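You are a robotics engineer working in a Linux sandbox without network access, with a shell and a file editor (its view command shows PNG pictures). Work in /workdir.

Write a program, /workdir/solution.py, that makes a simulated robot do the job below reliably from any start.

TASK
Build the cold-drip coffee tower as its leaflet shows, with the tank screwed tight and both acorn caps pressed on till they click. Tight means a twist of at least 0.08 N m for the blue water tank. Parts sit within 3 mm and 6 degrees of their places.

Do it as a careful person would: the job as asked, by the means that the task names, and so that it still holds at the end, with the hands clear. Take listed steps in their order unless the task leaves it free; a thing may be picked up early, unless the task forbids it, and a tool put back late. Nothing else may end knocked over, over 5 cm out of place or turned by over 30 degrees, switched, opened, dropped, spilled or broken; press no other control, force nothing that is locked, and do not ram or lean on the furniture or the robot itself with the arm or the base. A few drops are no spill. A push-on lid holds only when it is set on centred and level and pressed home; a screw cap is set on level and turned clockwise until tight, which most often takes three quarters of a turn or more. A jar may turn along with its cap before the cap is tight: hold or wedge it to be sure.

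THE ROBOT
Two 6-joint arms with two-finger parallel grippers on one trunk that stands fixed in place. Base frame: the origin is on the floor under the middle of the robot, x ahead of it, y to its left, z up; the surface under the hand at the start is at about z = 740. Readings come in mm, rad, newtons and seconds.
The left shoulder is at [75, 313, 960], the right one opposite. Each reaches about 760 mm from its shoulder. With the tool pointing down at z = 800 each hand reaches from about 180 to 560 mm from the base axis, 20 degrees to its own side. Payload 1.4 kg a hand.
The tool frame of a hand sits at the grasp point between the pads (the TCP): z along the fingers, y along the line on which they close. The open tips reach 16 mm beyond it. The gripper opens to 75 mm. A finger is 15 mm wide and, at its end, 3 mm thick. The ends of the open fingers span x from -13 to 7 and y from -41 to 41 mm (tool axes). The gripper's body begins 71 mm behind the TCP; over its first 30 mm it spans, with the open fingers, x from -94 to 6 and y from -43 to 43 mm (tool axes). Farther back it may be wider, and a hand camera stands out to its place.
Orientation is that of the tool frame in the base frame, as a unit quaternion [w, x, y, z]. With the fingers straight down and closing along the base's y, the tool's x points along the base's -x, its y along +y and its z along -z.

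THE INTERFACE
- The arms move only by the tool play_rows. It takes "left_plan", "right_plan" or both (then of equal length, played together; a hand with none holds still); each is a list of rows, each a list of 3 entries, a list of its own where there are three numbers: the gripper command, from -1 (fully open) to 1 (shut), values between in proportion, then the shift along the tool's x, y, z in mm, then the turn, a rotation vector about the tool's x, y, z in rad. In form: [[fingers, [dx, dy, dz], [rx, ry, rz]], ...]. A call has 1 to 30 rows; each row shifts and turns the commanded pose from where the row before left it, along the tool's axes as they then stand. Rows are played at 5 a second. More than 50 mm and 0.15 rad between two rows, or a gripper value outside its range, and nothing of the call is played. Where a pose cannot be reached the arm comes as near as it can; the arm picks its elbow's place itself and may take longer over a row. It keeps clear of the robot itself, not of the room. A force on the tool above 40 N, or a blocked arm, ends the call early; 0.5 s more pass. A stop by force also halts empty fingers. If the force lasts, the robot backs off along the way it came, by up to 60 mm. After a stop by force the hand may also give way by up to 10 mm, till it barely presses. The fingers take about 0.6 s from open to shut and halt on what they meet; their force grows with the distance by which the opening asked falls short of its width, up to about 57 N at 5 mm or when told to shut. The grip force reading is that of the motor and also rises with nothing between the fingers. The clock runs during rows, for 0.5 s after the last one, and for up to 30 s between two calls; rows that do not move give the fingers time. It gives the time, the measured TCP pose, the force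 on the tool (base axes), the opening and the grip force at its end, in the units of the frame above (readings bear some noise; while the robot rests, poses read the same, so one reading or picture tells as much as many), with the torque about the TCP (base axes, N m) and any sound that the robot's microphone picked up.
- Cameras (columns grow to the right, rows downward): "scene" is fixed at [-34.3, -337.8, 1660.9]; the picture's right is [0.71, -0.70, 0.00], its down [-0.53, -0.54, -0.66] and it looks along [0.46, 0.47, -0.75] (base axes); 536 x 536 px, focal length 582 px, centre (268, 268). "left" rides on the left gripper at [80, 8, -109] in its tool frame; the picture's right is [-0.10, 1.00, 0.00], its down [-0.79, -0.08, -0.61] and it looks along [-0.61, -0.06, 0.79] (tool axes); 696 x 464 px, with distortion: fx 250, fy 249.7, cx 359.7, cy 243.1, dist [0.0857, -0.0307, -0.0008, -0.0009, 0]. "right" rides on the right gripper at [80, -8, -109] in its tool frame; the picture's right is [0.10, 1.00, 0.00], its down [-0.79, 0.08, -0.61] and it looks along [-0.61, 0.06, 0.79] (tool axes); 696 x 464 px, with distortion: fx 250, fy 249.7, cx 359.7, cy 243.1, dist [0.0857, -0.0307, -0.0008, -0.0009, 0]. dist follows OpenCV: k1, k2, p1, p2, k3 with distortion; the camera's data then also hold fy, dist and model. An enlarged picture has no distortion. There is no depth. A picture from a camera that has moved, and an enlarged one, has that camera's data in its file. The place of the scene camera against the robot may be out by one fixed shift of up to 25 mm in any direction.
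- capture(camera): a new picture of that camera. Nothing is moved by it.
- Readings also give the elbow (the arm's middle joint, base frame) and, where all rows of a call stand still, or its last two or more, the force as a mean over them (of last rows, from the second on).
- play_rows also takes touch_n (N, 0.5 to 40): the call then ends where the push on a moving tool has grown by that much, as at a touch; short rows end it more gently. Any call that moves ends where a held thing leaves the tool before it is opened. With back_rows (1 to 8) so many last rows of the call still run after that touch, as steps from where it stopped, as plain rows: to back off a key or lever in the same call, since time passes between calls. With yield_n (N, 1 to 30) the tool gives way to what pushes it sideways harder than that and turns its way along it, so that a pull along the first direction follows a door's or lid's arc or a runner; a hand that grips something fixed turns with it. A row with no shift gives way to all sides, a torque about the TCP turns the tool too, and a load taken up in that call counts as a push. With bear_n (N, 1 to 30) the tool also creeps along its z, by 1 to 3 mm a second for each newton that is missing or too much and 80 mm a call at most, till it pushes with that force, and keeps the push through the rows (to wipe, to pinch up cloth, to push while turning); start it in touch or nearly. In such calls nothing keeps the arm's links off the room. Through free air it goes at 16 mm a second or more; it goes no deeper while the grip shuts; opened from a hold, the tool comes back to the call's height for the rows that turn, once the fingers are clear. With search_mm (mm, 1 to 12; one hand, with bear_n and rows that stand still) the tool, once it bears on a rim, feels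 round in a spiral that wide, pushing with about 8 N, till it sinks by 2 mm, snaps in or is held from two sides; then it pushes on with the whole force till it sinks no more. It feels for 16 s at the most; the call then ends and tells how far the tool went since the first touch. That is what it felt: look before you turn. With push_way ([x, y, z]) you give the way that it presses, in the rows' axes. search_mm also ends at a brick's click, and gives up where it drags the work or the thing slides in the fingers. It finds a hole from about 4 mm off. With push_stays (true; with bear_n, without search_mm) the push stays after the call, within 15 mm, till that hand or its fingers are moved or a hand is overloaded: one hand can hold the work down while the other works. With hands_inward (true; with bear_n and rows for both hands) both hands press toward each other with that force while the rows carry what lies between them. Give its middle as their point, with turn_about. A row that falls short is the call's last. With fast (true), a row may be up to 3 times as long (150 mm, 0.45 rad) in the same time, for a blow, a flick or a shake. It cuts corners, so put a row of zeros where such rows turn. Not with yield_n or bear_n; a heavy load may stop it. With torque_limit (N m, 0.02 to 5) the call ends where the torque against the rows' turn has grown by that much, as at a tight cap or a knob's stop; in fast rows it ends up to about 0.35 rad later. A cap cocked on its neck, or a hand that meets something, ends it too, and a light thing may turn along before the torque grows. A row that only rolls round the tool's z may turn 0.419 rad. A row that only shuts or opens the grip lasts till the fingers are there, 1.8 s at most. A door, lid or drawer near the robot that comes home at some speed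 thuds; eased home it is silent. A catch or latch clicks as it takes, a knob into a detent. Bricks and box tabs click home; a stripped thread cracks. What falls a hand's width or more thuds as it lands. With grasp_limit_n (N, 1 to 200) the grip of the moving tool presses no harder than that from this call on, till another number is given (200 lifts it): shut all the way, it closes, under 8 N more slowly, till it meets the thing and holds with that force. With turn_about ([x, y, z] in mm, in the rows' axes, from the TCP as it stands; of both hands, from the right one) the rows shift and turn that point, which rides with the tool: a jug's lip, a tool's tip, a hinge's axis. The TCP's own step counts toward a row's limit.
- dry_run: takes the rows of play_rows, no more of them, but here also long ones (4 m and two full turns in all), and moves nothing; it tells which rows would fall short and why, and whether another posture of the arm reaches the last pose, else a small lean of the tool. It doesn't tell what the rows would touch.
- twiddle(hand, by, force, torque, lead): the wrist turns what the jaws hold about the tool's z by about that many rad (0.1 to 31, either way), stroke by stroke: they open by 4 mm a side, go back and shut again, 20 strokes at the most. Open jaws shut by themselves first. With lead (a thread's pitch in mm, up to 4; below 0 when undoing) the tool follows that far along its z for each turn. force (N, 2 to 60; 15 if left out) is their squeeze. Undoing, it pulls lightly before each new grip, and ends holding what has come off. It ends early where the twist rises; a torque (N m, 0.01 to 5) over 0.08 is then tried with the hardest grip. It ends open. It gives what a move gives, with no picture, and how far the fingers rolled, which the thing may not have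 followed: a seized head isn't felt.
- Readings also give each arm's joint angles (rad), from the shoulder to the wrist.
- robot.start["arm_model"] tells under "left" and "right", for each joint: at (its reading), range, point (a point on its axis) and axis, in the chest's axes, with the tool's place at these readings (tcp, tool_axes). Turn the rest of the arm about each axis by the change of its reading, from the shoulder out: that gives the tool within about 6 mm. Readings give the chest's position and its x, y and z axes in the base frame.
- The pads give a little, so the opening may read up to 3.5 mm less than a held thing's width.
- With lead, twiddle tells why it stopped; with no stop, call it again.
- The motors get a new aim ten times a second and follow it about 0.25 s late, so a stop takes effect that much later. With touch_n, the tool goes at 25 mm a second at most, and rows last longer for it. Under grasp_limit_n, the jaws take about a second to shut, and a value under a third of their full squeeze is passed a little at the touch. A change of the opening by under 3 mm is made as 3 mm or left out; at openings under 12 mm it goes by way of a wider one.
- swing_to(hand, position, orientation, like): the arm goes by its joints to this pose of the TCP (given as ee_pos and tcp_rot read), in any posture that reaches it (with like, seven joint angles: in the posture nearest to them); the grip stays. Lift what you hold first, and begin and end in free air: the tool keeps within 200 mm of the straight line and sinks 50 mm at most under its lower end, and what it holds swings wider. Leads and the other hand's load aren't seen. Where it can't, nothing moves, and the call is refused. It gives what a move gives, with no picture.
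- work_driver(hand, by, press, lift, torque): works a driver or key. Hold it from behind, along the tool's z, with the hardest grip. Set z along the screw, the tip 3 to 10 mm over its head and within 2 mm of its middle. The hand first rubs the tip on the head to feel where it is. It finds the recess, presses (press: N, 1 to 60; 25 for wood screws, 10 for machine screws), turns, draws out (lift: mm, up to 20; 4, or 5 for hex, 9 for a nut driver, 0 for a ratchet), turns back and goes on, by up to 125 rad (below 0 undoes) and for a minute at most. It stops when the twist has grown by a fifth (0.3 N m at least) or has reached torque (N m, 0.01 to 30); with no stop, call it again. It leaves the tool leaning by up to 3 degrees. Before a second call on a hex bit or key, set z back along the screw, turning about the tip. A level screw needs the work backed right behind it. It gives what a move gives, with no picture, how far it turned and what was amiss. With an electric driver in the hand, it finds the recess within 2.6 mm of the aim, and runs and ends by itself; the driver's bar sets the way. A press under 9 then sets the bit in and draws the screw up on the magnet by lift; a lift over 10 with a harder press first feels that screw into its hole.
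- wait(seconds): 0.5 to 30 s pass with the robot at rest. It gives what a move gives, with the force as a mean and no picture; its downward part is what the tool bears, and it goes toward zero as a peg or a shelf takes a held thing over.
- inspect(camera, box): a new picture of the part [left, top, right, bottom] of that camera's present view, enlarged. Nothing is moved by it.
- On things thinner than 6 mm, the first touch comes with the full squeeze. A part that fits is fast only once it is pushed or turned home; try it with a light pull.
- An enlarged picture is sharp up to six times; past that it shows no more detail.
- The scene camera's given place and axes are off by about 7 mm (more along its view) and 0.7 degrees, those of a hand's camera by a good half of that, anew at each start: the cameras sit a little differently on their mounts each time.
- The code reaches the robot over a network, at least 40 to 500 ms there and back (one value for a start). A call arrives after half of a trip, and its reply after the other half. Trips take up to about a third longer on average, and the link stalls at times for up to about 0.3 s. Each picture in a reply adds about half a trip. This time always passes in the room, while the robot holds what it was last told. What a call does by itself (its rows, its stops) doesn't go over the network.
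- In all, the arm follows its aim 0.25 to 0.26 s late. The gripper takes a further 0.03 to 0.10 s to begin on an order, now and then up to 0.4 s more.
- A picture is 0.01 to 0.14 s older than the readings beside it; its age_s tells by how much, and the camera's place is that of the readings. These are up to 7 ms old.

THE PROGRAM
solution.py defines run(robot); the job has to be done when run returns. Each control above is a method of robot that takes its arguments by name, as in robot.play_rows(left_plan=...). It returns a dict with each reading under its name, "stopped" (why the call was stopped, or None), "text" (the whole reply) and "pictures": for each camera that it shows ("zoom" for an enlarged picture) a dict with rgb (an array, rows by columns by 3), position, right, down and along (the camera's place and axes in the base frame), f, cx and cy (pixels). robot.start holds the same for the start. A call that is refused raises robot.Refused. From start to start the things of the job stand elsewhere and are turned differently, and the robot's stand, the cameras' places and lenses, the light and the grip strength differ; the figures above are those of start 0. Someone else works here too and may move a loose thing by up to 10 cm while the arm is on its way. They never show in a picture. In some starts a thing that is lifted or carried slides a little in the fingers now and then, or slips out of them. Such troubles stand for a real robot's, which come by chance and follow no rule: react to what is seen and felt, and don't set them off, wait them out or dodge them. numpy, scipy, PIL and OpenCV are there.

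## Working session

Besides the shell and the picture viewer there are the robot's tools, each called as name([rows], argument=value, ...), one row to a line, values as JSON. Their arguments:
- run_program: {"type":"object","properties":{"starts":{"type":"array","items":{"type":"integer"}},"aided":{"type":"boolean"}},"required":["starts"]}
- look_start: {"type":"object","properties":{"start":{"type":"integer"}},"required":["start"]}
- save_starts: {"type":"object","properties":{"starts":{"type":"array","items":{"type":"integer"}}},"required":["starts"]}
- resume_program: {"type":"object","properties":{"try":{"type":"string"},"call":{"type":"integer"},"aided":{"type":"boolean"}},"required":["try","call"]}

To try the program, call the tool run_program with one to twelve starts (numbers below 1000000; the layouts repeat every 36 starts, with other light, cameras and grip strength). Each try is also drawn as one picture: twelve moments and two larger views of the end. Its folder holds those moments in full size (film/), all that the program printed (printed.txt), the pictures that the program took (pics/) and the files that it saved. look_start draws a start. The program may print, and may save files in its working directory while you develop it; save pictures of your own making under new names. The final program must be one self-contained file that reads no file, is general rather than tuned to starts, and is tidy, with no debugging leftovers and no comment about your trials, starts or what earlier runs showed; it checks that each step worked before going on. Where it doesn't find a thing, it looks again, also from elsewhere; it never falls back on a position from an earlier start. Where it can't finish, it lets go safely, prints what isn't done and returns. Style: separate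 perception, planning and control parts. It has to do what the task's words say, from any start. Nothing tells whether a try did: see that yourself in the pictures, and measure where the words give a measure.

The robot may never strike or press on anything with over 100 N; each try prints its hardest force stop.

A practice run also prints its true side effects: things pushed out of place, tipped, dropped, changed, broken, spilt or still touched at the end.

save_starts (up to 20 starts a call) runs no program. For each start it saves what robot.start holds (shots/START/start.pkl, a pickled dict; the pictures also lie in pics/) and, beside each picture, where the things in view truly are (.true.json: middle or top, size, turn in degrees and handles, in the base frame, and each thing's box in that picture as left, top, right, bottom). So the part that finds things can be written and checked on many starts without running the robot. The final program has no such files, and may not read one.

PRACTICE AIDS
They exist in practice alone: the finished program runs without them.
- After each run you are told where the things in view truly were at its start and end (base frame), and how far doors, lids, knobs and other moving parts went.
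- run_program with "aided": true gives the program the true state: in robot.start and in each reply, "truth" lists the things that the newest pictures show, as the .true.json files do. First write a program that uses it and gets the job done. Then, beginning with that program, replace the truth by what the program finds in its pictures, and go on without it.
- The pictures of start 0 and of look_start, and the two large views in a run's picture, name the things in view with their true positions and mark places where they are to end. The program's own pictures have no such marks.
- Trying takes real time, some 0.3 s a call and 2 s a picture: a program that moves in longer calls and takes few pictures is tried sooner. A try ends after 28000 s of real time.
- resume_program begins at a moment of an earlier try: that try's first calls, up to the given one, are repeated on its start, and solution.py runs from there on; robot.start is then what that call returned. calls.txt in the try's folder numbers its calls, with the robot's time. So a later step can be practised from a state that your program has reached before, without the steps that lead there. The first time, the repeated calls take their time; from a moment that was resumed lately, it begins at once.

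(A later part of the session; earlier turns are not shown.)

```bash
cd /workdir && cat src/10_geometry.py src/20_shapes.py src/30_kit.py
```

```text
"""Builds the cold-drip coffee tower with two soft arms and their hand cameras.

The file runs from the ground up: geometry, shapes, perception, planning, control, the job.
Lengths are in mm, angles in rad, forces in N; poses are 4 x 4 matrices in the base frame.
"""
import copy
import functools
import itertools
from typing import NamedTuple

import cv2
import numpy as np
from scipy.linalg import block_diag
from scipy.sparse import coo_matrix
from scipy.sparse.csgraph import connected_components
from scipy.spatial import ConvexHull
from scipy.spatial.transform import Rotation

# ======================================================================================
# Geometry and kinematics
# ======================================================================================

DEG = np.pi / 180
UP = np.array([0.0, 0.0, 1.0])
TABLE_Z = 740.0
HANDS = ("left", "right")
SIDE = {"left": 1, "right": -1}
OTHER = {"left": "right", "right": "left"}
SHOULDER = {hand: np.array([60.0, 300.0 * side, 960.0]) for hand, side in SIDE.items()}
SHOULDER_OUT, UPPER_ARM, FOREARM, FOREARM_RISE, WRIST_LINK = 20.0, 264.0, 245.0, 60.0, 74.05
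WRIST_TO_TCP = np.array([44.0, 0.0, 166.3])
TOOL_AXES = np.array([[0.0, 0.0, 1.0], [0.0, 1.0, 0.0], [-1.0, 0.0, 0.0]])
JOINT_LOW = np.array([-2.583, -1.535, 0.035, -1.535, 0.035, -2.059])
JOINT_HIGH = np.array([3.019, 2.059, 3.054, 1.535, 3.106, 2.059])
FULL_OPENING = 75.0


def rot(vector):
    return cv2.Rodrigues(np.asarray(vector, float))[0]


def rotvec(matrix):
    return Rotation.from_matrix(matrix[:3, :3]).as_rotvec()


def pose(position=(0, 0, 0), turn=(0, 0, 0)):
    """A pose from a position and a rotation vector or matrix."""
    result = np.eye(4)
    result[:3, :3] = turn if np.ndim(turn) == 2 else rot(turn)
    result[:3, 3] = position
    return result


def inverse(frame):
    return pose(-frame[:3, 3] @ frame[:3, :3], frame[:3, :3].T)


def apply(frame, points):
    return np.asarray(points) @ frame[:3, :3].T + frame[:3, 3]


def shifted(frame, shift):
    return pose(frame[:3, 3] + shift, frame[:3, :3])


def turned(frame, turn, centre):
    """The frame turned by a rotation vector about a point, both in base axes."""
    return pose(centre, turn) @ shifted(frame, -np.asarray(centre))


def blend(first, last, share):
    step = inverse(first) @ last
    return first @ pose(step[:3, 3] * share, rotvec(step) * share)


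def norm(vectors):
    return np.sqrt(np.sum(np.square(vectors), axis=-1))


def unit(vectors):
    return vectors / (norm(vectors)[..., None] + 1e-12)


def wrapped(angle, period=2 * np.pi):
    return (angle + period / 2) % period - period / 2


def yaw_of(frame):
    return np.arctan2(frame[1, 0], frame[0, 0])


def tilt_of(frame):
    return np.arccos(np.clip(frame[2, 2], -1, 1))


def upright(frame):
    """The frame set upright by the shortest turn."""
    return turned(frame, unit(np.cross(frame[:3, 2], UP)) * tilt_of(frame), frame[:3, 3])


def adjoint(frame):
    """Maps a small shift and turn in the frame's own axes to a twist about the base origin."""
    result = np.zeros((6, 6))
    result[:3, :3] = result[3:, 3:] = frame[:3, :3]
    result[:3, 3:] = np.cross(frame[:3, 3], frame[:3, :3].T).T
    return result


def tool_pose(position, tilt, heading, roll=0.0):
    """The tool leaning by tilt from straight down toward heading; at no roll the jaws are level."""
    return pose(position, rot(heading * UP) @ rot([0, np.pi - tilt, 0]) @ rot(roll * UP))


def bearing(hand, point):
    return np.arctan2(point[1] - SHOULDER[hand][1], point[0] - SHOULDER[hand][0])


def chain(hand, joints):
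    """The tool's pose, and a point and the axis of each of the six joints."""
    side = SIDE[hand]
    plane = rot(-side * joints[0] * UP)
    upper, fore, wrist = (plane @ rot([0, pitch, 0]) for pitch in np.cumsum(joints[1:4]) - np.pi / 2)
    links = [SHOULDER[hand], plane[:, 0] * SHOULDER_OUT, upper[:, 0] * UPPER_ARM,
             fore @ [FOREARM, 0, FOREARM_RISE], wrist[:, 0] * WRIST_LINK, np.zeros(3)]
    points = np.cumsum(links, axis=0)
    tool = wrist @ rot(side * (joints[4] - np.pi / 2) * UP) @ rot([-side * joints[5], 0, 0]) @ TOOL_AXES
    axes = np.array([-side * UP, plane[:, 1], plane[:, 1], plane[:, 1], side * wrist[:, 2], -side * tool[:, 2]])
    return pose(points[5] + tool @ WRIST_TO_TCP, tool), points, axes


def forward(hand, joints):
    return chain(hand, joints)[0]


def solve_joints(hand, tools):
    """Joint angles for one tool pose or a stack of them, and how far (rad) they stay from any limit."""
    side = SIDE[hand]
    axes = tools[..., :3, :3]
    x, y, z = np.moveaxis(tools[..., :3, 3] - axes @ WRIST_TO_TCP - SHOULDER[hand], -1, 0)
    yaw = np.arctan2(y, x)
    axes = axes @ TOOL_AXES.T
    cos, sin = np.cos(yaw)[..., None], np.sin(yaw)[..., None]
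    ahead = cos * axes[..., 0, :] + sin * axes[..., 1, :]
    across = cos * axes[..., 1, :] - sin * axes[..., 0, :]
    pitch = np.arctan2(-axes[..., 2, 0], ahead[..., 0]) + np.pi / 2
    out = np.hypot(x, y) - SHOULDER_OUT - WRIST_LINK * np.sin(pitch)
    high = z - WRIST_LINK * np.cos(pitch)
    fore = np.hypot(FOREARM, FOREARM_RISE)
    stretch = (out ** 2 + high ** 2 - UPPER_ARM ** 2 - fore ** 2) / (2 * UPPER_ARM * fore)
    bend = np.arccos(np.clip(stretch, -1, 1))
    shoulder = np.arctan2(out, high) - np.arctan2(fore * np.sin(bend), UPPER_ARM + fore * np.cos(bend))
    elbow = bend + np.arctan2(FOREARM_RISE, FOREARM)
    joints = np.stack([-side * yaw, shoulder, elbow, pitch - shoulder - elbow,
                       np.pi / 2 + side * np.arcsin(np.clip(across[..., 0], -1, 1)),
                       side * np.arctan2(across[..., 2], across[..., 1])], axis=-1)
    room = np.minimum(joints - JOINT_LOW, JOINT_HIGH - joints).min(axis=-1)
    return joints, np.minimum(room, np.where(stretch < 1, bend / 4, 1 - stretch))


def travel(step):
    """About how far (mm) a change of the joint angles moves the hand's fastest point."""
    return norm(step * np.array([500, 450, 350, 250, 220, 200]))


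# ======================================================================================
# Shapes: each gives a signed distance and the edges that a camera sees on it
# ======================================================================================

def circle(radius, height, step, centre=(0, 0), start=0.0, sweep=2 * np.pi):
    """Rows of point and tangent along a level arc."""
    count = max(int(radius * sweep / step), int(2 * sweep))
    angle = start + (np.arange(count) + 0.5) * sweep / count
    cos, sin, zero = np.cos(angle), np.sin(angle), np.zeros(count)
    return np.c_[centre[0] + radius * cos, centre[1] + radius * sin, zero + height, -sin, cos, zero]


def segment(first, last, step):
    """Rows of point and tangent along a straight line."""
    span = np.subtract(last, first)
    count = max(int(norm(span) / step), 1)
    share = (np.arange(count)[:, None] + 0.5) / count
    return np.c_[first + share * span, np.tile(unit(span), (count, 1))]


def box_distance(*excesses):
    excess = np.stack(excesses, axis=-1)
    return norm(np.maximum(excess, 0)) + np.minimum(excess.max(axis=-1), 0)


class Lathe:
    """A solid of revolution about z; the profile lists (radius, height) counter-clockwise.

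    The rims are those corners of the profile that stand out when it is seen from above.
    """
    CELL = 0.25

    def __init__(self, profile, rims=(), clear=False):
        self.profile, self.rims, self.clear = np.array(profile, float), rims, clear
        self.radius, self.height = self.profile.max(axis=0)
        self.low = np.array([-self.radius, -self.radius, 0])
        self.high = np.array([self.radius, self.radius, self.height])
        spans = np.roll(self.profile, -1, axis=0) - self.profile
        self.normals = unit(np.c_[spans[:, 1], -spans[:, 0]])
        stations = [corner + share * span for corner, span in zip(self.profile, spans)
                    for share in np.arange(0, 1, 10 / norm(span))]
        self.skin = np.vstack([circle(radius, height, 10)[:, :3] for radius, height in stations if radius > 0])
        grid = np.stack(np.meshgrid(np.arange(0, self.radius + 1, self.CELL),
                                    np.arange(0, self.height + 1, self.CELL), indexing="ij"), axis=-1) + 1e-6
        self.table = np.full(grid.shape[:2], np.inf)
        inside = np.zeros(grid.shape[:2], bool)
        for corner, span in zip(self.profile, spans):
            offset = grid - corner
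            if corner[0] > 0 or span[0] > 0:
                share = np.clip(offset @ span / (span @ span), 0, 1)
                self.table = np.minimum(self.table, norm(offset - share[..., None] * span))
            if span[1]:
                share = offset[..., 1] / span[1]
                inside ^= (share > 0) & (share < 1) & (offset[..., 0] < share * span[0])
        self.table[inside] *= -1

    def distance(self, points):
        radius, height = np.hypot(points[..., 0], points[..., 1]), points[..., 2]
        near_radius, near_height = np.minimum(radius, self.radius), np.clip(height, 0, self.height)
        inner = self.table[np.rint(near_radius / self.CELL).astype(int), np.rint(near_height / self.CELL).astype(int)]
        outer = np.hypot(radius - near_radius, height - near_height)
        return np.where(outer > 0, np.hypot(outer, inner), inner)

    def top_edges(self, step):
        return np.vstack([circle(*self.profile[index], step) for index in self.rims])

    def edges(self, eye, step):
        eye_radius, eye_angle = np.hypot(eye[0], eye[1]) + 1e-9, np.arctan2(eye[1], eye[0])
        rows = []
        for index, (radius, height) in enumerate(self.profile):
            before, after = self.normals[index - 1], self.normals[index]
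            end = self.profile[(index + 1) % len(self.profile)]
            if radius > 0:
                ring = circle(radius, height, step)
                sight = np.c_[ring[:, :2] @ eye[:2] / radius - radius, eye[2] - ring[:, 2]]
                faces = (sight @ before > 0).astype(int) + (sight @ after > 0)
                rows.append(ring[(faces == 1) | ((faces == 2) & (before @ after < 0.8))])
            if after[0] > 0.05:
                cos = (radius - after[1] * (eye[2] - height) / after[0]) / eye_radius
                for angle in eye_angle + np.arccos(cos) * np.array([-1, 1]) if abs(cos) < 1 else ():
                    out = np.array([np.cos(angle), np.sin(angle), 0])
                    rows.append(segment(radius * out + height * UP, end[0] * out + end[1] * UP, step))
        return np.vstack(rows)


class Plate:
    """A board with rounded corners; holes lie along x as (x, half width, depth, is square)."""
    clear = False

    def __init__(self, length, width, height, corner, holes=()):
        self.height, self.corner, self.holes = height, corner, holes
        self.high = np.array([length / 2, width / 2, height])
        self.low = self.high * [-1, -1, 0]
        self.radius = norm(self.high[:2])
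        self.skin = np.vstack([self.rim(0.0, 10), self.rim(height, 10)])[:, :3]

    def distance(self, points):
        x, y, z = np.moveaxis(points, -1, 0)
        inner = self.high[:2] - self.corner
        rim = box_distance(np.abs(x) - inner[0], np.abs(y) - inner[1]) - self.corner
        result = box_distance(rim, np.abs(z - self.height / 2) - self.height / 2)
        for centre, half, depth, square in self.holes:
            wall = half - (np.maximum(np.abs(x - centre), np.abs(y)) if square else np.hypot(x - centre, y))
            result = np.maximum(result, wall if depth >= self.height else np.minimum(wall, z - self.height + depth))
        return result

    def rim(self, height, step):
        rows = []
        centres = (self.high[:2] - self.corner) * np.array([[1, 1], [-1, 1], [-1, -1], [1, -1]])
        for quarter, centre in enumerate(centres):
            angle = quarter * np.pi / 2
            out = self.corner * np.array([np.cos(angle), np.sin(angle)])
            rows.append(circle(self.corner, height, step, centre, angle, np.pi / 2))
            rows.append(segment([*(centres[quarter - 1] + out), height], [*(centre + out), height], step))
        return np.vstack(rows)

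    def top_edges(self, step):
        rows = [self.rim(self.height, 1.5 * step)]
        for centre, half, _, square in self.holes:
            if square:
                corners = [[centre + x * half, y * half, self.height] for x, y in ((1, 1), (-1, 1), (-1, -1), (1, -1))]
                rows += [segment(corners[k - 1], corners[k], step) for k in range(4)]
            else:
                rows.append(circle(half, self.height, step, (centre, 0)))
        return np.vstack(rows)

    def edges(self, eye, step):
        foot = self.rim(0.0, 3 * step)
        facing = np.sum(np.cross(foot[:, 3:], UP) * (eye - foot[:, :3]), axis=1) > 0
        return np.vstack([self.top_edges(step), foot[facing]])


class Convex:
    """The convex hull of some corners, with points strewn over its skin."""
    clear = False

    def __init__(self, corners, step=9.0):
        corners = np.array(corners, float)
        hull = ConvexHull(corners)
        self.low, self.high = corners.min(axis=0), corners.max(axis=0)
        self.planes = np.unique(hull.equations.round(6), axis=0)
        shares = np.array([(a, b, 24 - a - b) for a in range(25) for b in range(25 - a)]) / 24
        points = np.vstack([corners, *(shares @ corners[hull.simplices])])
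        self.skin = points[np.unique(np.rint(points / step), axis=0, return_index=True)[1]]
        self.skin = np.unique(np.vstack([corners, self.skin]), axis=0)

    def distance(self, points):
        return (points @ self.planes[:, :3].T + self.planes[:, 3]).max(axis=-1)


def cuboid(xs, ys, zs, step=12.0):
    return Convex(list(itertools.product(xs, ys, zs)), step)


class Padded:
    """A shape grown by a margin."""

    def __init__(self, shape, margin):
        self.shape, self.margin, self.low, self.high = shape, margin, shape.low - margin, shape.high + margin

    def distance(self, points):
        return self.shape.distance(points) - self.margin


class Wire:
    """Bare lines, each given by its corners."""

    def __init__(self, lines):
        self.lines = lines

    def edges(self, _eye, step):
        return np.vstack([segment(first, last, step) for line in self.lines for first, last in zip(line, line[1:])])


def hidden(points, eye, solids):
    """Which points are screened from the eye by any of the (shape, pose) solids."""
    result = np.zeros(len(points), bool)
    for shape, frame in solids:
        local = inverse(frame)
        start = apply(local, points)
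        ray = apply(local, eye) - start
        length = norm(ray)
        ray = ray / length[:, None] + 1e-9
        bounds = np.sort([(shape.low - start) / ray, (shape.high - start) / ray], axis=0)
        at, leave = np.maximum(bounds[0].max(axis=1), 0.8), np.minimum(bounds[1].min(axis=1), length)
        live = np.nonzero((at < leave) & ~result)[0]
        while len(live):
            gap = shape.distance(start[live] + at[live, None] * ray[live])
            result[live[gap < -0.2]] = True
            at[live] += np.maximum(gap, 1.2)
            live = live[(gap >= -0.2) & (at[live] < leave[live])]
    return result


# ======================================================================================
# The kit and the hands
# ======================================================================================

POST_X = 64.0
DOME = [(8.45 * np.cos(angle), 11.3 + 8.45 * np.sin(angle)) for angle in np.arange(0, 90, 15) * DEG]
SHAPES = {
    "base": Plate(179, 99.5, 26, 7.7, [(-POST_X, 6.4, 16, False), (POST_X, 6.4, 16, False), (0, 28.3, 16, False)]),
    "round-hole shelf": Plate(159.5, 57.5, 10, 4.5,
                              [(-POST_X, 5.5, 10, False), (POST_X, 5.5, 10, False), (0, 24.5, 10, False)]),
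    "square-hole shelf": Plate(159.5, 47.5, 10, 4.5,
                               [(-POST_X, 5.5, 10, False), (POST_X, 5.5, 10, False), (0, 9.57, 10, True)]),
    "rack": Plate(230, 52, 22, 4.4),
    "block": Plate(160, 55, 40, 4),
    "cork pad": Lathe([(0, 0), (25.9, 0), (27.4, 1.5), (27.4, 7.8), (26.2, 9), (0, 9)], [3]),
    "carafe": Lathe([(0, 0), (24.45, 0), (27.25, 2.8), (27.25, 42), (21, 54), (21, 60), (18.2, 60), (18.2, 54),
                     (24.3, 42), (24.3, 4), (0, 4)], [5, 6], clear=True),
    "funnel": Lathe([(4.9, 0), (15, 0), (16.4, 1.4), (16.4, 8), (23, 8), (23, 20), (4.9, 8)], [5, 6]),
    "two-pin post": Lathe([(0, 0), (3.8, 0), (5, 1.2), (5, 14), (9, 14), (9, 98), (5, 98), (5, 120.8), (3.8, 122),
                           (0, 122)], [5, 7]),
    "collar": Lathe([(21.45, 0), (22.2, 0), (23.25, 1.2), (23.25, 7), (28, 7), (28, 15), (22.55, 15), (21.45, 11.5)],
                    [5, 6]),
    "cup": Lathe([(0, 0), (18.15, 0), (20.15, 2), (20.15, 24), (26, 24), (26, 60), (23.1, 60), (23.1, 27), (18, 27),
                  (18, 4), (0, 4)], [5, 6], clear=True),
    "filter": Lathe([(0, 0), (16.3, 0), (17.3, 1), (17.3, 3), (2.5, 3), (2.5, 36), (6, 36), (6, 49), (5, 50), (0, 50)],
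                    [3, 7]),
    "dish": Lathe([(5.9, 0), (20.1, 0), (21.6, 1.5), (21.6, 6), (26, 6), (26, 15), (23.35, 15), (23.35, 8), (5.9, 7)],
                  [5, 6, 8]),
    "socket post": Lathe([(0, 0), (9, 0), (9, 86), (5, 86), (5, 103.8), (3.8, 105), (0, 105)], [2, 4]),
    "acorn cap": Lathe([(0, 0), (8.45, 0), *DOME, (0, 19.75)], [2]),
    "valve": Lathe([(0, 0), (3, 0), (3, 12), (9, 12), (9, 31), (14, 31), (14, 46), (9.45, 46), (9.45, 33), (0, 33)],
                   [6, 7]),
    "tank": Lathe([(0, 0), (9, 0), (9, 10), (28.05, 10), (28.05, 60.7), (25.2, 60.7), (25.2, 14), (0, 14)], [4, 5],
                  clear=True),
    "lid": Lathe([(0, 0), (23.1, 0), (24.6, 1.5), (24.6, 6), (28, 6), (28, 10), (27, 11), (7, 11), (7, 22.5),
                  (5.5, 24), (0, 24)], [5, 8]),
}

RACKED = [("two-pin post", 90, 8), ("two-pin post", 30, 8), ("socket post", -30, 6), ("socket post", -90, 6)]
TRAY = [cuboid((-58, 58), (-80, 80), (0, 4)), cuboid((-47, -37), (-80, 80), (0, 12)), cuboid((37, 47), (-80, 80), (0, 12))]
CORK_STAND = Lathe([(0, 0), (25, 0), (25, 12), (0, 12)])


class Part(NamedTuple):
    host: str  # the part of the tower that takes it
    seat: float  # the height of its foot over its host's foot
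    entry: float  # how far above its seat it first meets the tower
    play: float  # how far off centre it can sit
    width: float  # what it measures between the jaws
    tips: tuple  # heights over its foot at which the fingertips may end, the best first
    squeeze: float
    period: float = 0.0  # the turn that brings it onto itself; 0 if it is round
    rim: float = -np.inf  # the height over its seated foot at which the fingertips would meet the tower


PARTS = {
    "cork pad": Part("base", 10, 16, 0.9, 54.8, (4.5,), 20, rim=16),
    "carafe": Part("base", 19, 7, 1.0, 54.5, (24,), 20),
    "funnel": Part("carafe", 52, 8, 1.8, 46, (10,), 20),
    "two-pin post": Part("base", 12, 14, 1.0, 18, (68, 76), 30),
    "round-hole shelf": Part("two-pin post", 98, 24, 0.6, 57.5, (-2, -5), 35, np.pi),
    "collar": Part("round-hole shelf", 3, 7, 1.2, 56, (9,), 25, rim=7),
    "cup": Part("collar", -9, 24, 1.3, 52, (40,), 20),
    "filter": Part("cup", 4, 56, 0.7, 12, (39,), 20),
    "dish": Part("cup", 54, 6, 1.5, 52, (7.5,), 20),
    "socket post": Part("two-pin post", 108, 14, 0.6, 18, (56, 64), 30),
    "square-hole shelf": Part("socket post", 86, 19, 0.6, 47.5, (-2, -5), 35, np.pi),
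    "acorn cap": Part("socket post", 96, 9, 0.4, 16.9, (4,), 55, rim=0),
    "valve": Part("square-hole shelf", -21, 31, 0.6, 28, (34,), 30, np.pi / 2, rim=31),
    "tank": Part("valve", 36, 10, 0.5, 56.1, (38,), 20),
    "lid": Part("tank", 54.7, 6, 0.7, 14, (13.5,), 25),
}
# The leaflet's steps: each part, and the end of the tower that it goes to (0 for the middle).
STEPS = [(name, end) for name in PARTS for end in ((1, -1) if name.endswith(("post", "cap")) else (0,))]

# A finger in tool axes, with y counted outward from its pad.
FINGER_END = [(7, 0, 16), (7, 3, 16), (-5, 0, 16), (-5, 3, 16), (-19, 0, 0), (-19, 5, 0),
              (7, 0, -11), (7, 7, -11), (-27, 0, -11), (-27, 7, -11)]
FINGER_ROOT = [(7, 0, -11), (7, 7, -11), (-27, 0, -11), (-27, 7, -11), (7, 23.5, -50), (-90, 23.5, -53), (-90, 4, -53),
               (7, 4.5, -66), (7, 23.5, -66), (-93, 4.5, -66), (-93, 23.5, -66)]
FINGERS = {side: [Convex(np.multiply(FINGER_END, [1, side, 1]), 5), Convex(np.multiply(FINGER_ROOT, [1, side, 1]), 11)]
           for side in (-1, 1)}
PALM = [cuboid((-94, 7), (-45, 45), (-92, -62)), cuboid((-76, -12), (-32, 32), (-200, -92), 20),
        cuboid((-12, 80), (-12, 12), (-135, -117))]
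LINKS = [cuboid((-45, 310), (-45, 45), (-45, 45), 45), cuboid((-35, 285), (-35, 35), (-35, 70), 30),
         cuboid((-35, 105), (-36, 36), (-40, 40), 25)]
PINCH = np.array([2.0, 0.0, 14.0])
CAMERA_CASE = cuboid((-21, 21), (-17, 17), (-28, -0.5))
# The edges that the left camera sees on its own open gripper; the right one is its mirror image.
GRIPPER_EDGES = [[(7, 40.7, 13.3), (7, 44.7, -9.6)], [(7, -40.6, 13.3), (7, -44.6, -9.6)],
                 [(7, 46.8, -15.3), (7, 60.1, -47.3)], [(7, -46.7, -15.3), (7, -60.1, -47.3)],
                 [(7, 8, -62.4), (7, 25, -62.4)], [(7, 34, -67.3), (7, 57, -67.3)], [(7, -44, -61), (7, -59, -61)]]
```

```bash
cd /workdir && cat src/40_perception.py src/41_fit.py src/42_calibration.py
```

```text
# ======================================================================================
# Perception: bodies with uncertain poses, fitted to the edges in the hand cameras' pictures
# ======================================================================================

class Body:
    """Something that rests on a parent, off its resting pose by deviation (in units of its spread)."""

    def __init__(self, name="", shape=None):
        self.name, self.shape = name, shape
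        self.parent, self.rest, self.spread, self.deviation = None, np.eye(4), np.zeros((6, 6)), np.zeros(6)

    def settle(self, frame, spread, parent=None, axes=None):
        """Rests it at a pose; the spread (3 in mm, 3 in degrees) holds in its own axes, or in those given."""
        self.parent, self.deviation = parent, np.zeros(6)
        self.rest = inverse(parent.pose) @ frame if parent else frame
        self.spread = np.diag(np.multiply(spread, [1, 1, 1, DEG, DEG, DEG]))
        if axes is not None:
            self.spread = adjoint(inverse(frame) @ axes) @ self.spread

    @property
    def pose(self):
        step = self.spread @ self.deviation
        local = self.rest @ pose(step[:3], step[3:])
        return self.parent.pose @ local if self.parent else local

    @property
    def position(self):
        return self.pose[:3, 3]

    def twists(self):
        """The twist about the base origin that each unit of deviation gives."""
        return adjoint(self.pose) @ self.spread

    def lineage(self):
        return [self] + (self.parent.lineage() if self.parent else [])


class Hand(Body):
    """Where a tool truly is: on its stand, by the joint readings plus their offsets, sag under weight and play."""
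    PLAY = np.array([0.12, 0.08, 0.08, 0.13, 0.13, 0.13]) * DEG
    WEIGHT_CENTRE = (-35.0, 0.0, -100.0)

    def __init__(self, name, start):
        super().__init__(name)
        self.spread = np.diag(self.PLAY)
        self.stand, self.offsets, self.sag, self.lens = np.eye(4), np.zeros(6), np.zeros(6), 1.0
        self.read(start)
        picture = start["pictures"][name]
        axes = Rotation.from_matrix(np.c_[picture["right"], picture["down"], picture["along"]]).as_matrix()
        self.mount = inverse(forward(name, self.joints)) @ pose(picture["position"], axes)

    def read(self, reply):
        turn = Rotation.from_quat(np.roll(reply[f"{self.name}_tcp_rot"], -1)).as_matrix()
        self.joints = solve_joints(self.name, pose(reply[f"{self.name}_ee_pos"], turn))[0]
        self.opening = reply[f"{self.name}_width"]

    def levers(self, joints):
        """The lever (m) of the gripper's weight about each joint."""
        tool, points, axes = chain(self.name, joints)
        return np.cross(apply(tool, self.WEIGHT_CENTRE) - points, axes)[:, 2] / 1000

    def error(self, joints):
        """True joint angles less read ones."""
        return self.offsets + self.sag * self.levers(joints) + self.spread @ self.deviation

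    @property
    def true_joints(self):
        return self.joints + self.error(self.joints)

    @property
    def pose(self):
        return self.stand @ forward(self.name, self.true_joints)

    def joint_twists(self):
        _, points, axes = chain(self.name, self.true_joints)
        return adjoint(self.stand) @ np.vstack([np.cross(points, axes).T, axes.T])

    def twists(self):
        return self.joint_twists() @ self.spread

    def pieces(self, opening):
        """The gripper's solids in tool axes."""
        fingers = [(piece, pose((0, side * opening / 2, 0))) for side in FINGERS for piece in FINGERS[side]]
        return fingers + [(piece, np.eye(4)) for piece in PALM] + [(CAMERA_CASE, self.mount)]

    def solids(self):
        """The solids of the gripper and of the arm's links."""
        tool, points, axes = chain(self.name, self.true_joints)
        ways = unit(np.diff(points[1:5], axis=0))
        links = [pose(point, np.c_[way, axes[1], np.cross(way, axes[1])]) for point, way in zip(points[1:], ways)]
        pieces = [(shape, tool @ frame) for shape, frame in self.pieces(self.opening)]
        return [(shape, self.stand @ frame) for shape, frame in [*pieces, *zip(LINKS, links)]]

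    def joints_for(self, tool):
        """The readings at which the tool truly has a pose, and the room that they leave to the arm's limits."""
        joints, room = solve_joints(self.name, inverse(self.stand) @ tool)
        joints = joints - self.error(joints - self.error(joints))
        return joints, min(room, *(joints - JOINT_LOW), *(JOINT_HIGH - joints))

    def at(self, joints, opening=None):
        """A copy of this hand in another posture."""
        other = copy.copy(self)
        other.joints, other.opening = joints, self.opening if opening is None else opening
        return other


class View:
    """An undistorted picture from the camera on a hand."""

    def __init__(self, picture, hand):
        self.image, self.hand, self.nominal_focal = np.ascontiguousarray(picture["rgb"]), hand, picture["f"]
        self.centre = np.array([picture["cx"], picture["cy"]]) - 0.5
        self.size = np.array(self.image.shape[1::-1])

    @property
    def focal(self):
        return self.nominal_focal * self.hand.lens

    @property
    def camera(self):
        return self.hand.pose @ self.hand.mount

    def rays(self, pixels):
        return np.c_[(pixels - self.centre) / self.focal, np.ones(len(pixels))]

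    def free_of_gripper(self):
        """A mask of the pixels that the hand's own gripper doesn't cover."""
        mask = np.ones(self.image.shape[:2], np.uint8)
        for shape, frame in self.hand.pieces(self.hand.opening):
            local = apply(inverse(self.hand.mount) @ frame, shape.skin)
            local = local[local[:, 2] > 10]
            if len(local):
                outline = cv2.convexHull((local[:, :2] / local[:, 2:] * self.focal + self.centre).astype(np.int32))
                cv2.fillConvexPoly(mask, outline, 0)
        return cv2.erode(mask, np.ones((9, 9), np.uint8))


def edge_field(image, floor):
    """For each pixel the doubled angle of its gradient, as a vector that nears length 1 above the floor."""
    smooth = cv2.GaussianBlur(image.astype(np.float32), (0, 0), 0.7)
    dx, dy = (cv2.Sobel(smooth, -1, x, 1 - x, scale=1 / 8) for x in (1, 0))
    xx, yy, xy = (cv2.transform(product, np.ones((1, 3))) for product in (dx * dx, dy * dy, dx * dy))
    power = xx + yy
    power += cv2.GaussianBlur(power, (0, 0), 2.5) + np.float32(floor ** 2)
    return cv2.merge([(xx - yy) / power, 2 * xy / power])


def doubled(normals):
    return np.c_[normals[:, 0] ** 2 - normals[:, 1] ** 2, 2 * normals[:, 0] * normals[:, 1]].astype(np.float32)


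class Outline:
    """Points on those edges of a body that a view should show."""
    MOST_POINTS = 200
    FAINTEST = 1.5

    def __init__(self, view, body, solids):
        self.view, self.body = view, body
        frame, camera = body.pose, view.camera
        eye = apply(inverse(frame), camera[:3, 3])
        rows = body.shape.edges(eye, max(1.2, 3 * norm(eye) / view.focal))
        local = apply(inverse(camera) @ frame, rows[:, :3])
        pixels = local[:, :2] / np.maximum(local[:, 2:], 1e-3) * view.focal + view.centre
        rows = rows[np.all((pixels > 5) & (pixels < view.size - 6), axis=1)]
        rows = rows[~hidden(apply(frame, rows[:, :3]), camera[:3, 3], solids)]
        self.rows = rows[np.linspace(0, len(rows) - 1, min(len(rows), self.MOST_POINTS)).astype(int)]
        self.tolerance = np.hypot(0.6, 0.2 * view.focal / np.median(norm(local)))

    def project(self, free=()):
        """Pixels and normals of the points, and how the pixels move with the deviations of the free bodies."""
        frame, camera = self.body.pose, inverse(self.view.camera)
        points = apply(frame, self.rows[:, :3])
        local = apply(camera, points)
        slopes = local[:, :2] / local[:, 2:]
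        by_shift = (camera[:2, :3] - slopes[..., None] * camera[2, :3]) * self.view.focal / local[:, 2:, None]
        tangents = unit(np.einsum("nij,nj->ni", by_shift, self.rows[:, 3:] @ frame[:3, :3].T))
        twists = np.zeros((6, len(free), 6))
        for index, body in enumerate(free):
            sign = (body in self.body.lineage()) - (body is self.view.hand)
            if sign:
                twists[:, index] = sign * body.twists()
        moves = np.concatenate([by_shift, np.cross(points[:, None], by_shift)], axis=2) @ twists.reshape(6, -1)
        return slopes * self.view.focal + self.view.centre, tangents[:, ::-1] * [-1, 1], moves

    def offsets(self, pixels, normals, reach):
        """How far (px) along each normal the likeliest edge lies in the picture; infinite where none does."""
        along = np.arange(-int(reach) - 4, int(reach) + 5)
        spots = (pixels[:, None, None] + along[:, None] * normals[:, None, None]
                 + np.arange(-2, 3)[:, None, None] * (normals[:, ::-1] * [1, -1])[:, None, None])
        strips = cv2.remap(self.view.image, spots.reshape(len(pixels), -1, 2).astype(np.float32), None, cv2.INTER_LINEAR,
                           borderMode=cv2.BORDER_REPLICATE).reshape(len(pixels), 5, -1, 3).astype(np.float32)
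        strips = (strips[:, :, :-2] + 2 * strips[:, :, 1:-1] + strips[:, :, 2:]) / 4
        profile = strips.mean(axis=1)
        slope = norm(profile[:, 2:] - profile[:, :-2]) / 2
        askew = norm(strips[:, 4] + strips[:, 3] - strips[:, 1] - strips[:, 0])[:, 2:-2] / 6
        before, peak, after, along = slope[:, :-2], slope[:, 1:-1], slope[:, 2:], along[3:-3]
        is_edge = (peak > before) & (peak >= after) & (peak > self.FAINTEST) & (peak > 1.7 * askew)
        merit = is_edge * peak ** 0.7 * np.exp(-1.5 * (along / reach) ** 2)
        exact = along + (before - after) / 2 / np.minimum(before - 2 * peak + after, -1e-6)
        return np.take_along_axis(np.where(is_edge, exact, np.inf), merit.argmax(axis=1)[:, None], axis=1)[:, 0]

    def matches(self):
        """For each point, whether the picture has an edge there."""
        return np.abs(self.offsets(*self.project()[:2], 3 * self.tolerance)) < 1.2 * self.tolerance


class Fit:
    """Moves the free bodies, within their spreads, till the outlines lie on the pictures' edges."""
    FEWEST_POINTS = 8

    def __init__(self, free):
        self.free, self.outlines = free, []
        self.information = np.eye(6 * len(free))

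    def nudge(self, step):
        for body, part in zip(self.free, step.reshape(-1, 6)):
            body.deviation = body.deviation + part

    def add(self, view, bodies, solids, search=False):
        outlines = [Outline(view, body, solids) for body in bodies]
        outlines = [outline for outline in outlines if len(outline.rows) >= self.FEWEST_POINTS]
        self.outlines += outlines
        if outlines and search:
            self.search(outlines)
            self.refine((4, 3, 2))

    def search(self, outlines):
        """Tries a grid over the three ways in which outlines of one view are least sure, and takes the best."""
        pixels, normals, moves = map(np.concatenate, zip(*(outline.project(self.free) for outline in outlines)))
        few = slice(None, None, 1 + len(pixels) // 220)
        pixels, normals, moves = pixels[few], doubled(normals[few]), moves[few]
        root = np.linalg.cholesky(np.linalg.inv(self.information))
        _, sizes, ways = np.linalg.svd((moves @ root).reshape(2 * len(pixels), -1), full_matrices=False)
        sizes, ways = sizes[:3] / np.sqrt(len(pixels)) + 1e-6, ways[:3] @ root.T
        field = edge_field(outlines[0].view.image, 2 * Outline.FAINTEST)
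        pitch = next(pitch for pitch in 2.5 * 1.2 ** np.arange(40) if np.prod(2 * (3 * sizes // pitch) + 1) < 5000)
        centres, spans = np.zeros((1, 3)), 3 * sizes
        while pitch > 1.2:
            steps = [np.arange(-(span // pitch), span // pitch + 1) * pitch for span in spans]
            tries = (centres[:, None] + np.stack(np.meshgrid(*steps), axis=-1).reshape(-1, 3) / sizes).reshape(-1, 3)
            spots = pixels + (tries @ (moves @ ways.T).reshape(-1, 3).T).reshape(len(tries), -1, 2)
            found = cv2.remap(cv2.GaussianBlur(field, (0, 0), 0.45 * pitch), spots.astype(np.float32), None, cv2.INTER_LINEAR)
            merit = found.reshape(len(tries), -1) @ normals.ravel() * np.exp(-norm(tries) ** 2 / 40)
            centres, spans, pitch = tries[np.argsort(-merit)[:60]], np.minimum(spans, pitch / 2), pitch / 2
        self.nudge(centres[0] @ ways)

    def refine(self, reaches):
        for reach in reaches:
            self.information = np.eye(len(self.information))
            pull = -np.concatenate([body.deviation for body in self.free])
            for outline in self.outlines:
                pixels, normals, moves = outline.project(self.free)
                misses = outline.offsets(pixels, normals, reach * outline.tolerance) / outline.tolerance
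                found = np.isfinite(misses)
                rows, misses = np.einsum("ni,nij->nj", normals, moves)[found] / outline.tolerance, misses[found]
                weights = min(1.0, 40 / len(pixels)) / (1 + (2.5 * misses / reach) ** 2)
                self.information += rows.T @ (rows * weights[:, None])
                pull += rows.T @ (misses * weights)
            self.nudge(np.linalg.solve(self.information, pull))

    def support(self, body):
        """The share of a body's edge points that the pictures bear out; few points count for less."""
        matches = [outline.matches() for outline in self.outlines if outline.body is body]
        return sum(map(np.sum, matches)) / (sum(map(len, matches)) + self.FEWEST_POINTS)


def locate_camera(hand, views):
    """Corrects a camera's mount by the gripper's edges, which alone stay sharp in the mean of its views."""
    mean = copy.copy(views[0])
    mean.image, mean.hand = np.rint(sum(view.image.astype(np.float32) for view in views) / len(views)).astype(np.uint8), hand
    gripper = Body("gripper", Wire(np.multiply(GRIPPER_EDGES, [1, SIDE[hand.name], 1])))
    gripper.settle(hand.pose, (3.5, 3.5, 3.5, 0.3, 0.3, 0.3), hand)
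    fit = Fit([gripper])
    fit.add(mean, [gripper], [], search=True)
    fit.refine((3, 2, 2))
    if fit.support(gripper) > 0.7:
        hand.mount = inverse(gripper.pose) @ hand.pose @ hand.mount


def feature_tracks(views):
    """Follows spots of texture through the views: for each sighting its view, its spot and its pixel."""
    sift = cv2.SIFT_create(1600, contrastThreshold=0.01, enable_precise_upscale=True)
    pixels, looks = [], []
    for view in views:
        spots, look = sift.detectAndCompute(cv2.cvtColor(view.image, cv2.COLOR_RGB2GRAY), view.free_of_gripper())
        pixels.append(np.array([spot.pt for spot in spots]))
        looks.append(np.sqrt(look / look.sum(axis=1, keepdims=True)))
    starts = np.cumsum([0] + [len(spots) for spots in pixels])
    links = []
    for a, b in itertools.combinations(range(len(views)), 2):
        unlike = 1 - looks[a] @ looks[b].T
        best, two = unlike.argmin(axis=1), np.partition(unlike, 1, axis=1)[:, :2]
        first = np.nonzero((two[:, 0] < 0.64 * two[:, 1]) & (two[:, 0] <= unlike.min(axis=0)[best]))[0]
        if len(first) >= 20:
            agree = cv2.findEssentialMat(views[a].rays(pixels[a][first])[:, :2], views[b].rays(pixels[b][best[first]])[:, :2],
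                                         np.eye(3), cv2.USAC_MAGSAC, 0.999, 0.7 / views[a].focal)[1]
            if agree is not None and agree.sum() >= 15:
                links.append(np.c_[starts[a] + first, starts[b] + best[first]][agree.ravel() > 0])
    links = np.vstack(links).T
    labels = connected_components(coo_matrix((np.ones(links.shape[1]), links), (starts[-1],) * 2), directed=False)[1]
    kept = np.bincount(labels)[labels] >= 3
    view_of = np.repeat(np.arange(len(views)), np.diff(starts))
    return view_of[kept], np.unique(labels[kept], return_inverse=True)[1], np.vstack(pixels)[kept]


def summed(index, values, count):
    """Sums the values that share an index."""
    picker = coo_matrix((np.ones(len(index)), (index, np.arange(len(index)))), (count, len(index)))
    return (picker @ values.reshape(len(index), -1)).reshape(count, *values.shape[1:])


class Calibration:
    """Finds each arm's reading errors by a bundle adjustment of wide views through the arms' kinematics.

    Unknown for a hand: joint offsets, sags, its stand, the camera's turn about the TCP and its focal length.
    Unknown for a view: the joints' play. A spot is a direction and a nearness as seen from MIDDLE.
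    What ties all this to the base frame is that a tool pointing down is read at nearly its true place.
    """
    SPREAD = np.r_[np.array([1, 1, 1, 3, 2, 3, 0, 0.3, 0.3, 0.8, 1.5, 0.5]) * DEG, 30, 30, 30,
                   np.array([0.3, 2, 1, 0.2, 0.2, 0.2]) * DEG, 0.001]
    USUAL_SAG = np.array([0, 1.1, 0.2, 3.0, 7.6, 0.5]) * DEG
    DOWNWARD_AT = [(300, 250, 980), (400, 300, 850), (400, 150, 780), (500, 200, 780)]
    DOWNWARD_ERROR, DOWNWARD_SPREAD = np.array([1.0, 0.0, 1.7]), np.array([1.5, 3.5, 0.8])
    MIDDLE = np.array([300.0, 100.0, 1050.0])

    def __init__(self, hands, views):
        self.hands, self.views, self.mounts = hands, views, [hand.mount for hand in hands]
        self.downward = []
        for hand, (x, y, z) in itertools.product(hands, self.DOWNWARD_AT):
            self.downward.append(copy.copy(hand))
            self.downward[-1].joints = solve_joints(hand.name, tool_pose((x, y * SIDE[hand.name], z), 0, 0))[0]
        self.postures = [view.hand for view in views] + self.downward
        self.values = np.zeros(len(hands) * len(self.SPREAD) + 6 * len(self.postures))
        self.view_of, self.spot_of, pixels = feature_tracks(views)
        self.rays = views[0].rays(pixels)
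        cameras = np.array([view.camera for view in views])[self.view_of]
        guesses = cameras[:, :3, 3] - self.MIDDLE + 700 * np.einsum("nij,nj->ni", cameras[:, :3, :3], unit(self.rays))
        self.spots = unit(summed(self.spot_of, np.c_[guesses / 1000, np.ones(len(guesses))], self.spot_of.max() + 1))

    def publish(self):
        """Writes the values into the hands, and returns how each posture's twist and lens depend on them."""
        size = len(self.SPREAD)
        basis = np.zeros((len(self.postures), 7, len(self.values)))
        for number, (hand, mount) in enumerate(zip(self.hands, self.mounts)):
            own = slice(number * size, (number + 1) * size)
            offsets, sag, shift, lean, turn, lens = np.split(self.values[own] * self.SPREAD, [6, 12, 15, 18, 21])
            found = dict(offsets=offsets, sag=sag + self.USUAL_SAG, stand=pose(shift, lean),
                         mount=pose(turn=turn) @ mount, lens=1 + lens[0])
            vars(hand).update(found)
            for index, posture in enumerate(self.postures):
                if posture.name == hand.name:
                    play = len(self.hands) * size + 6 * index + np.arange(6)
                    vars(posture).update(found, deviation=self.values[play])
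                    joints = posture.joint_twists()
                    basis[index, :, own] = self.SPREAD * block_diag(
                        np.c_[joints, joints * posture.levers(posture.joints), np.eye(6), adjoint(posture.pose)[:, 3:]], 1)
                    basis[index][:6, play] = posture.twists()
        return basis.reshape(-1, len(self.values))

    def downward_terms(self):
        """The normal equations (a matrix with its right side) that hold each downward tool near its reading."""
        terms = []
        for posture in self.downward:
            miss = forward(posture.name, posture.joints)[:3, 3] + self.DOWNWARD_ERROR - posture.position
            rows = np.c_[np.eye(3), np.cross(posture.position, np.eye(3)), np.zeros(3), miss] / self.DOWNWARD_SPREAD[:, None]
            terms.append(rows.T[:7] @ rows)
        return terms

    def improve(self, tolerance):
        """One Gauss-Newton step with the spots eliminated; gives the misses (px) before it."""
        basis, count = self.publish(), len(self.postures)
        cameras = np.array([view.camera for view in self.views])[self.view_of]
        lenses = np.array([view.hand.lens for view in self.views])[self.view_of]
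        eyes, spots = cameras[:, :3, 3], self.spots[self.spot_of]
        rays = unit(np.c_[self.rays[:, :2], lenses])
        seen = np.einsum("nij,nj->ni", cameras[:, :3, :3], rays)
        sight = spots[:, :3] + spots[:, 3:] * (self.MIDDLE - eyes) / 1000
        way = unit(sight)
        across = (np.eye(3) - way[:, :, None] * way[:, None]) / norm(sight)[:, None, None]
        by_spot = np.concatenate([across, across @ (self.MIDDLE - eyes)[..., None] / 1000], axis=2)
        by_shift = -across * spots[:, 3:, None] / 1000
        by_turn = np.cross(eyes[:, None], by_shift) + np.cross(np.eye(3), seen[:, None])
        by_lens = (seen * rays[:, 2:] - cameras[:, :3, 2]) * rays[:, 2:]
        misses = norm(seen - way) * self.views[0].focal
        weights = self.views[0].focal / max(0.4, tolerance / 2) / np.sqrt(1 + (misses / tolerance) ** 2)
        rows = np.concatenate([by_spot, by_shift, by_turn, by_lens[..., None], (seen - way)[..., None]], axis=2)
        rows *= weights[:, None, None]
        products = rows.transpose(0, 2, 1) @ rows
        of_spot = summed(self.spot_of, products[:, :4], len(self.spots))
        of_view = np.vstack([summed(self.view_of, products[:, 4:11, 4:], len(self.views)), self.downward_terms()])
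        mixed = summed(self.spot_of * count + self.view_of, products[:, 4:11, :4], len(self.spots) * count)
        mixed = mixed.reshape(len(self.spots), -1, 4)
        loose = np.linalg.inv(of_spot[..., :4] + np.eye(4) + 1e6 * self.spots[:, :, None] * self.spots[:, None])
        passed = mixed @ loose
        matrix = block_diag(*of_view[..., :7]) - np.tensordot(passed, mixed, axes=([0, 2], [0, 2]))
        pull = of_view[..., 7].ravel() - np.einsum("mij,mj->i", passed, of_spot[..., 11])
        step = np.linalg.solve(basis.T @ matrix @ basis + np.eye(len(self.values)), basis.T @ pull - self.values)
        self.values = self.values + step
        self.spots = unit(self.spots + np.einsum("mij,mj->mi", loose, of_spot[..., 11] - (basis @ step) @ mixed))
        return misses

    def solve(self):
        """Calibrates the hands; gives the share of sightings explained, and the spots that are well placed."""
        for tolerance in np.maximum(60 * 0.65 ** np.arange(20), 0.4):
            misses = self.improve(tolerance)
        self.publish()
        sure = (np.bincount(self.spot_of, misses < 0.7) >= 4) & (self.spots[:, 3] > 0.1)
        return np.mean(misses < 0.7), self.MIDDLE + 1000 * self.spots[sure, :3] / self.spots[sure, 3:]
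```

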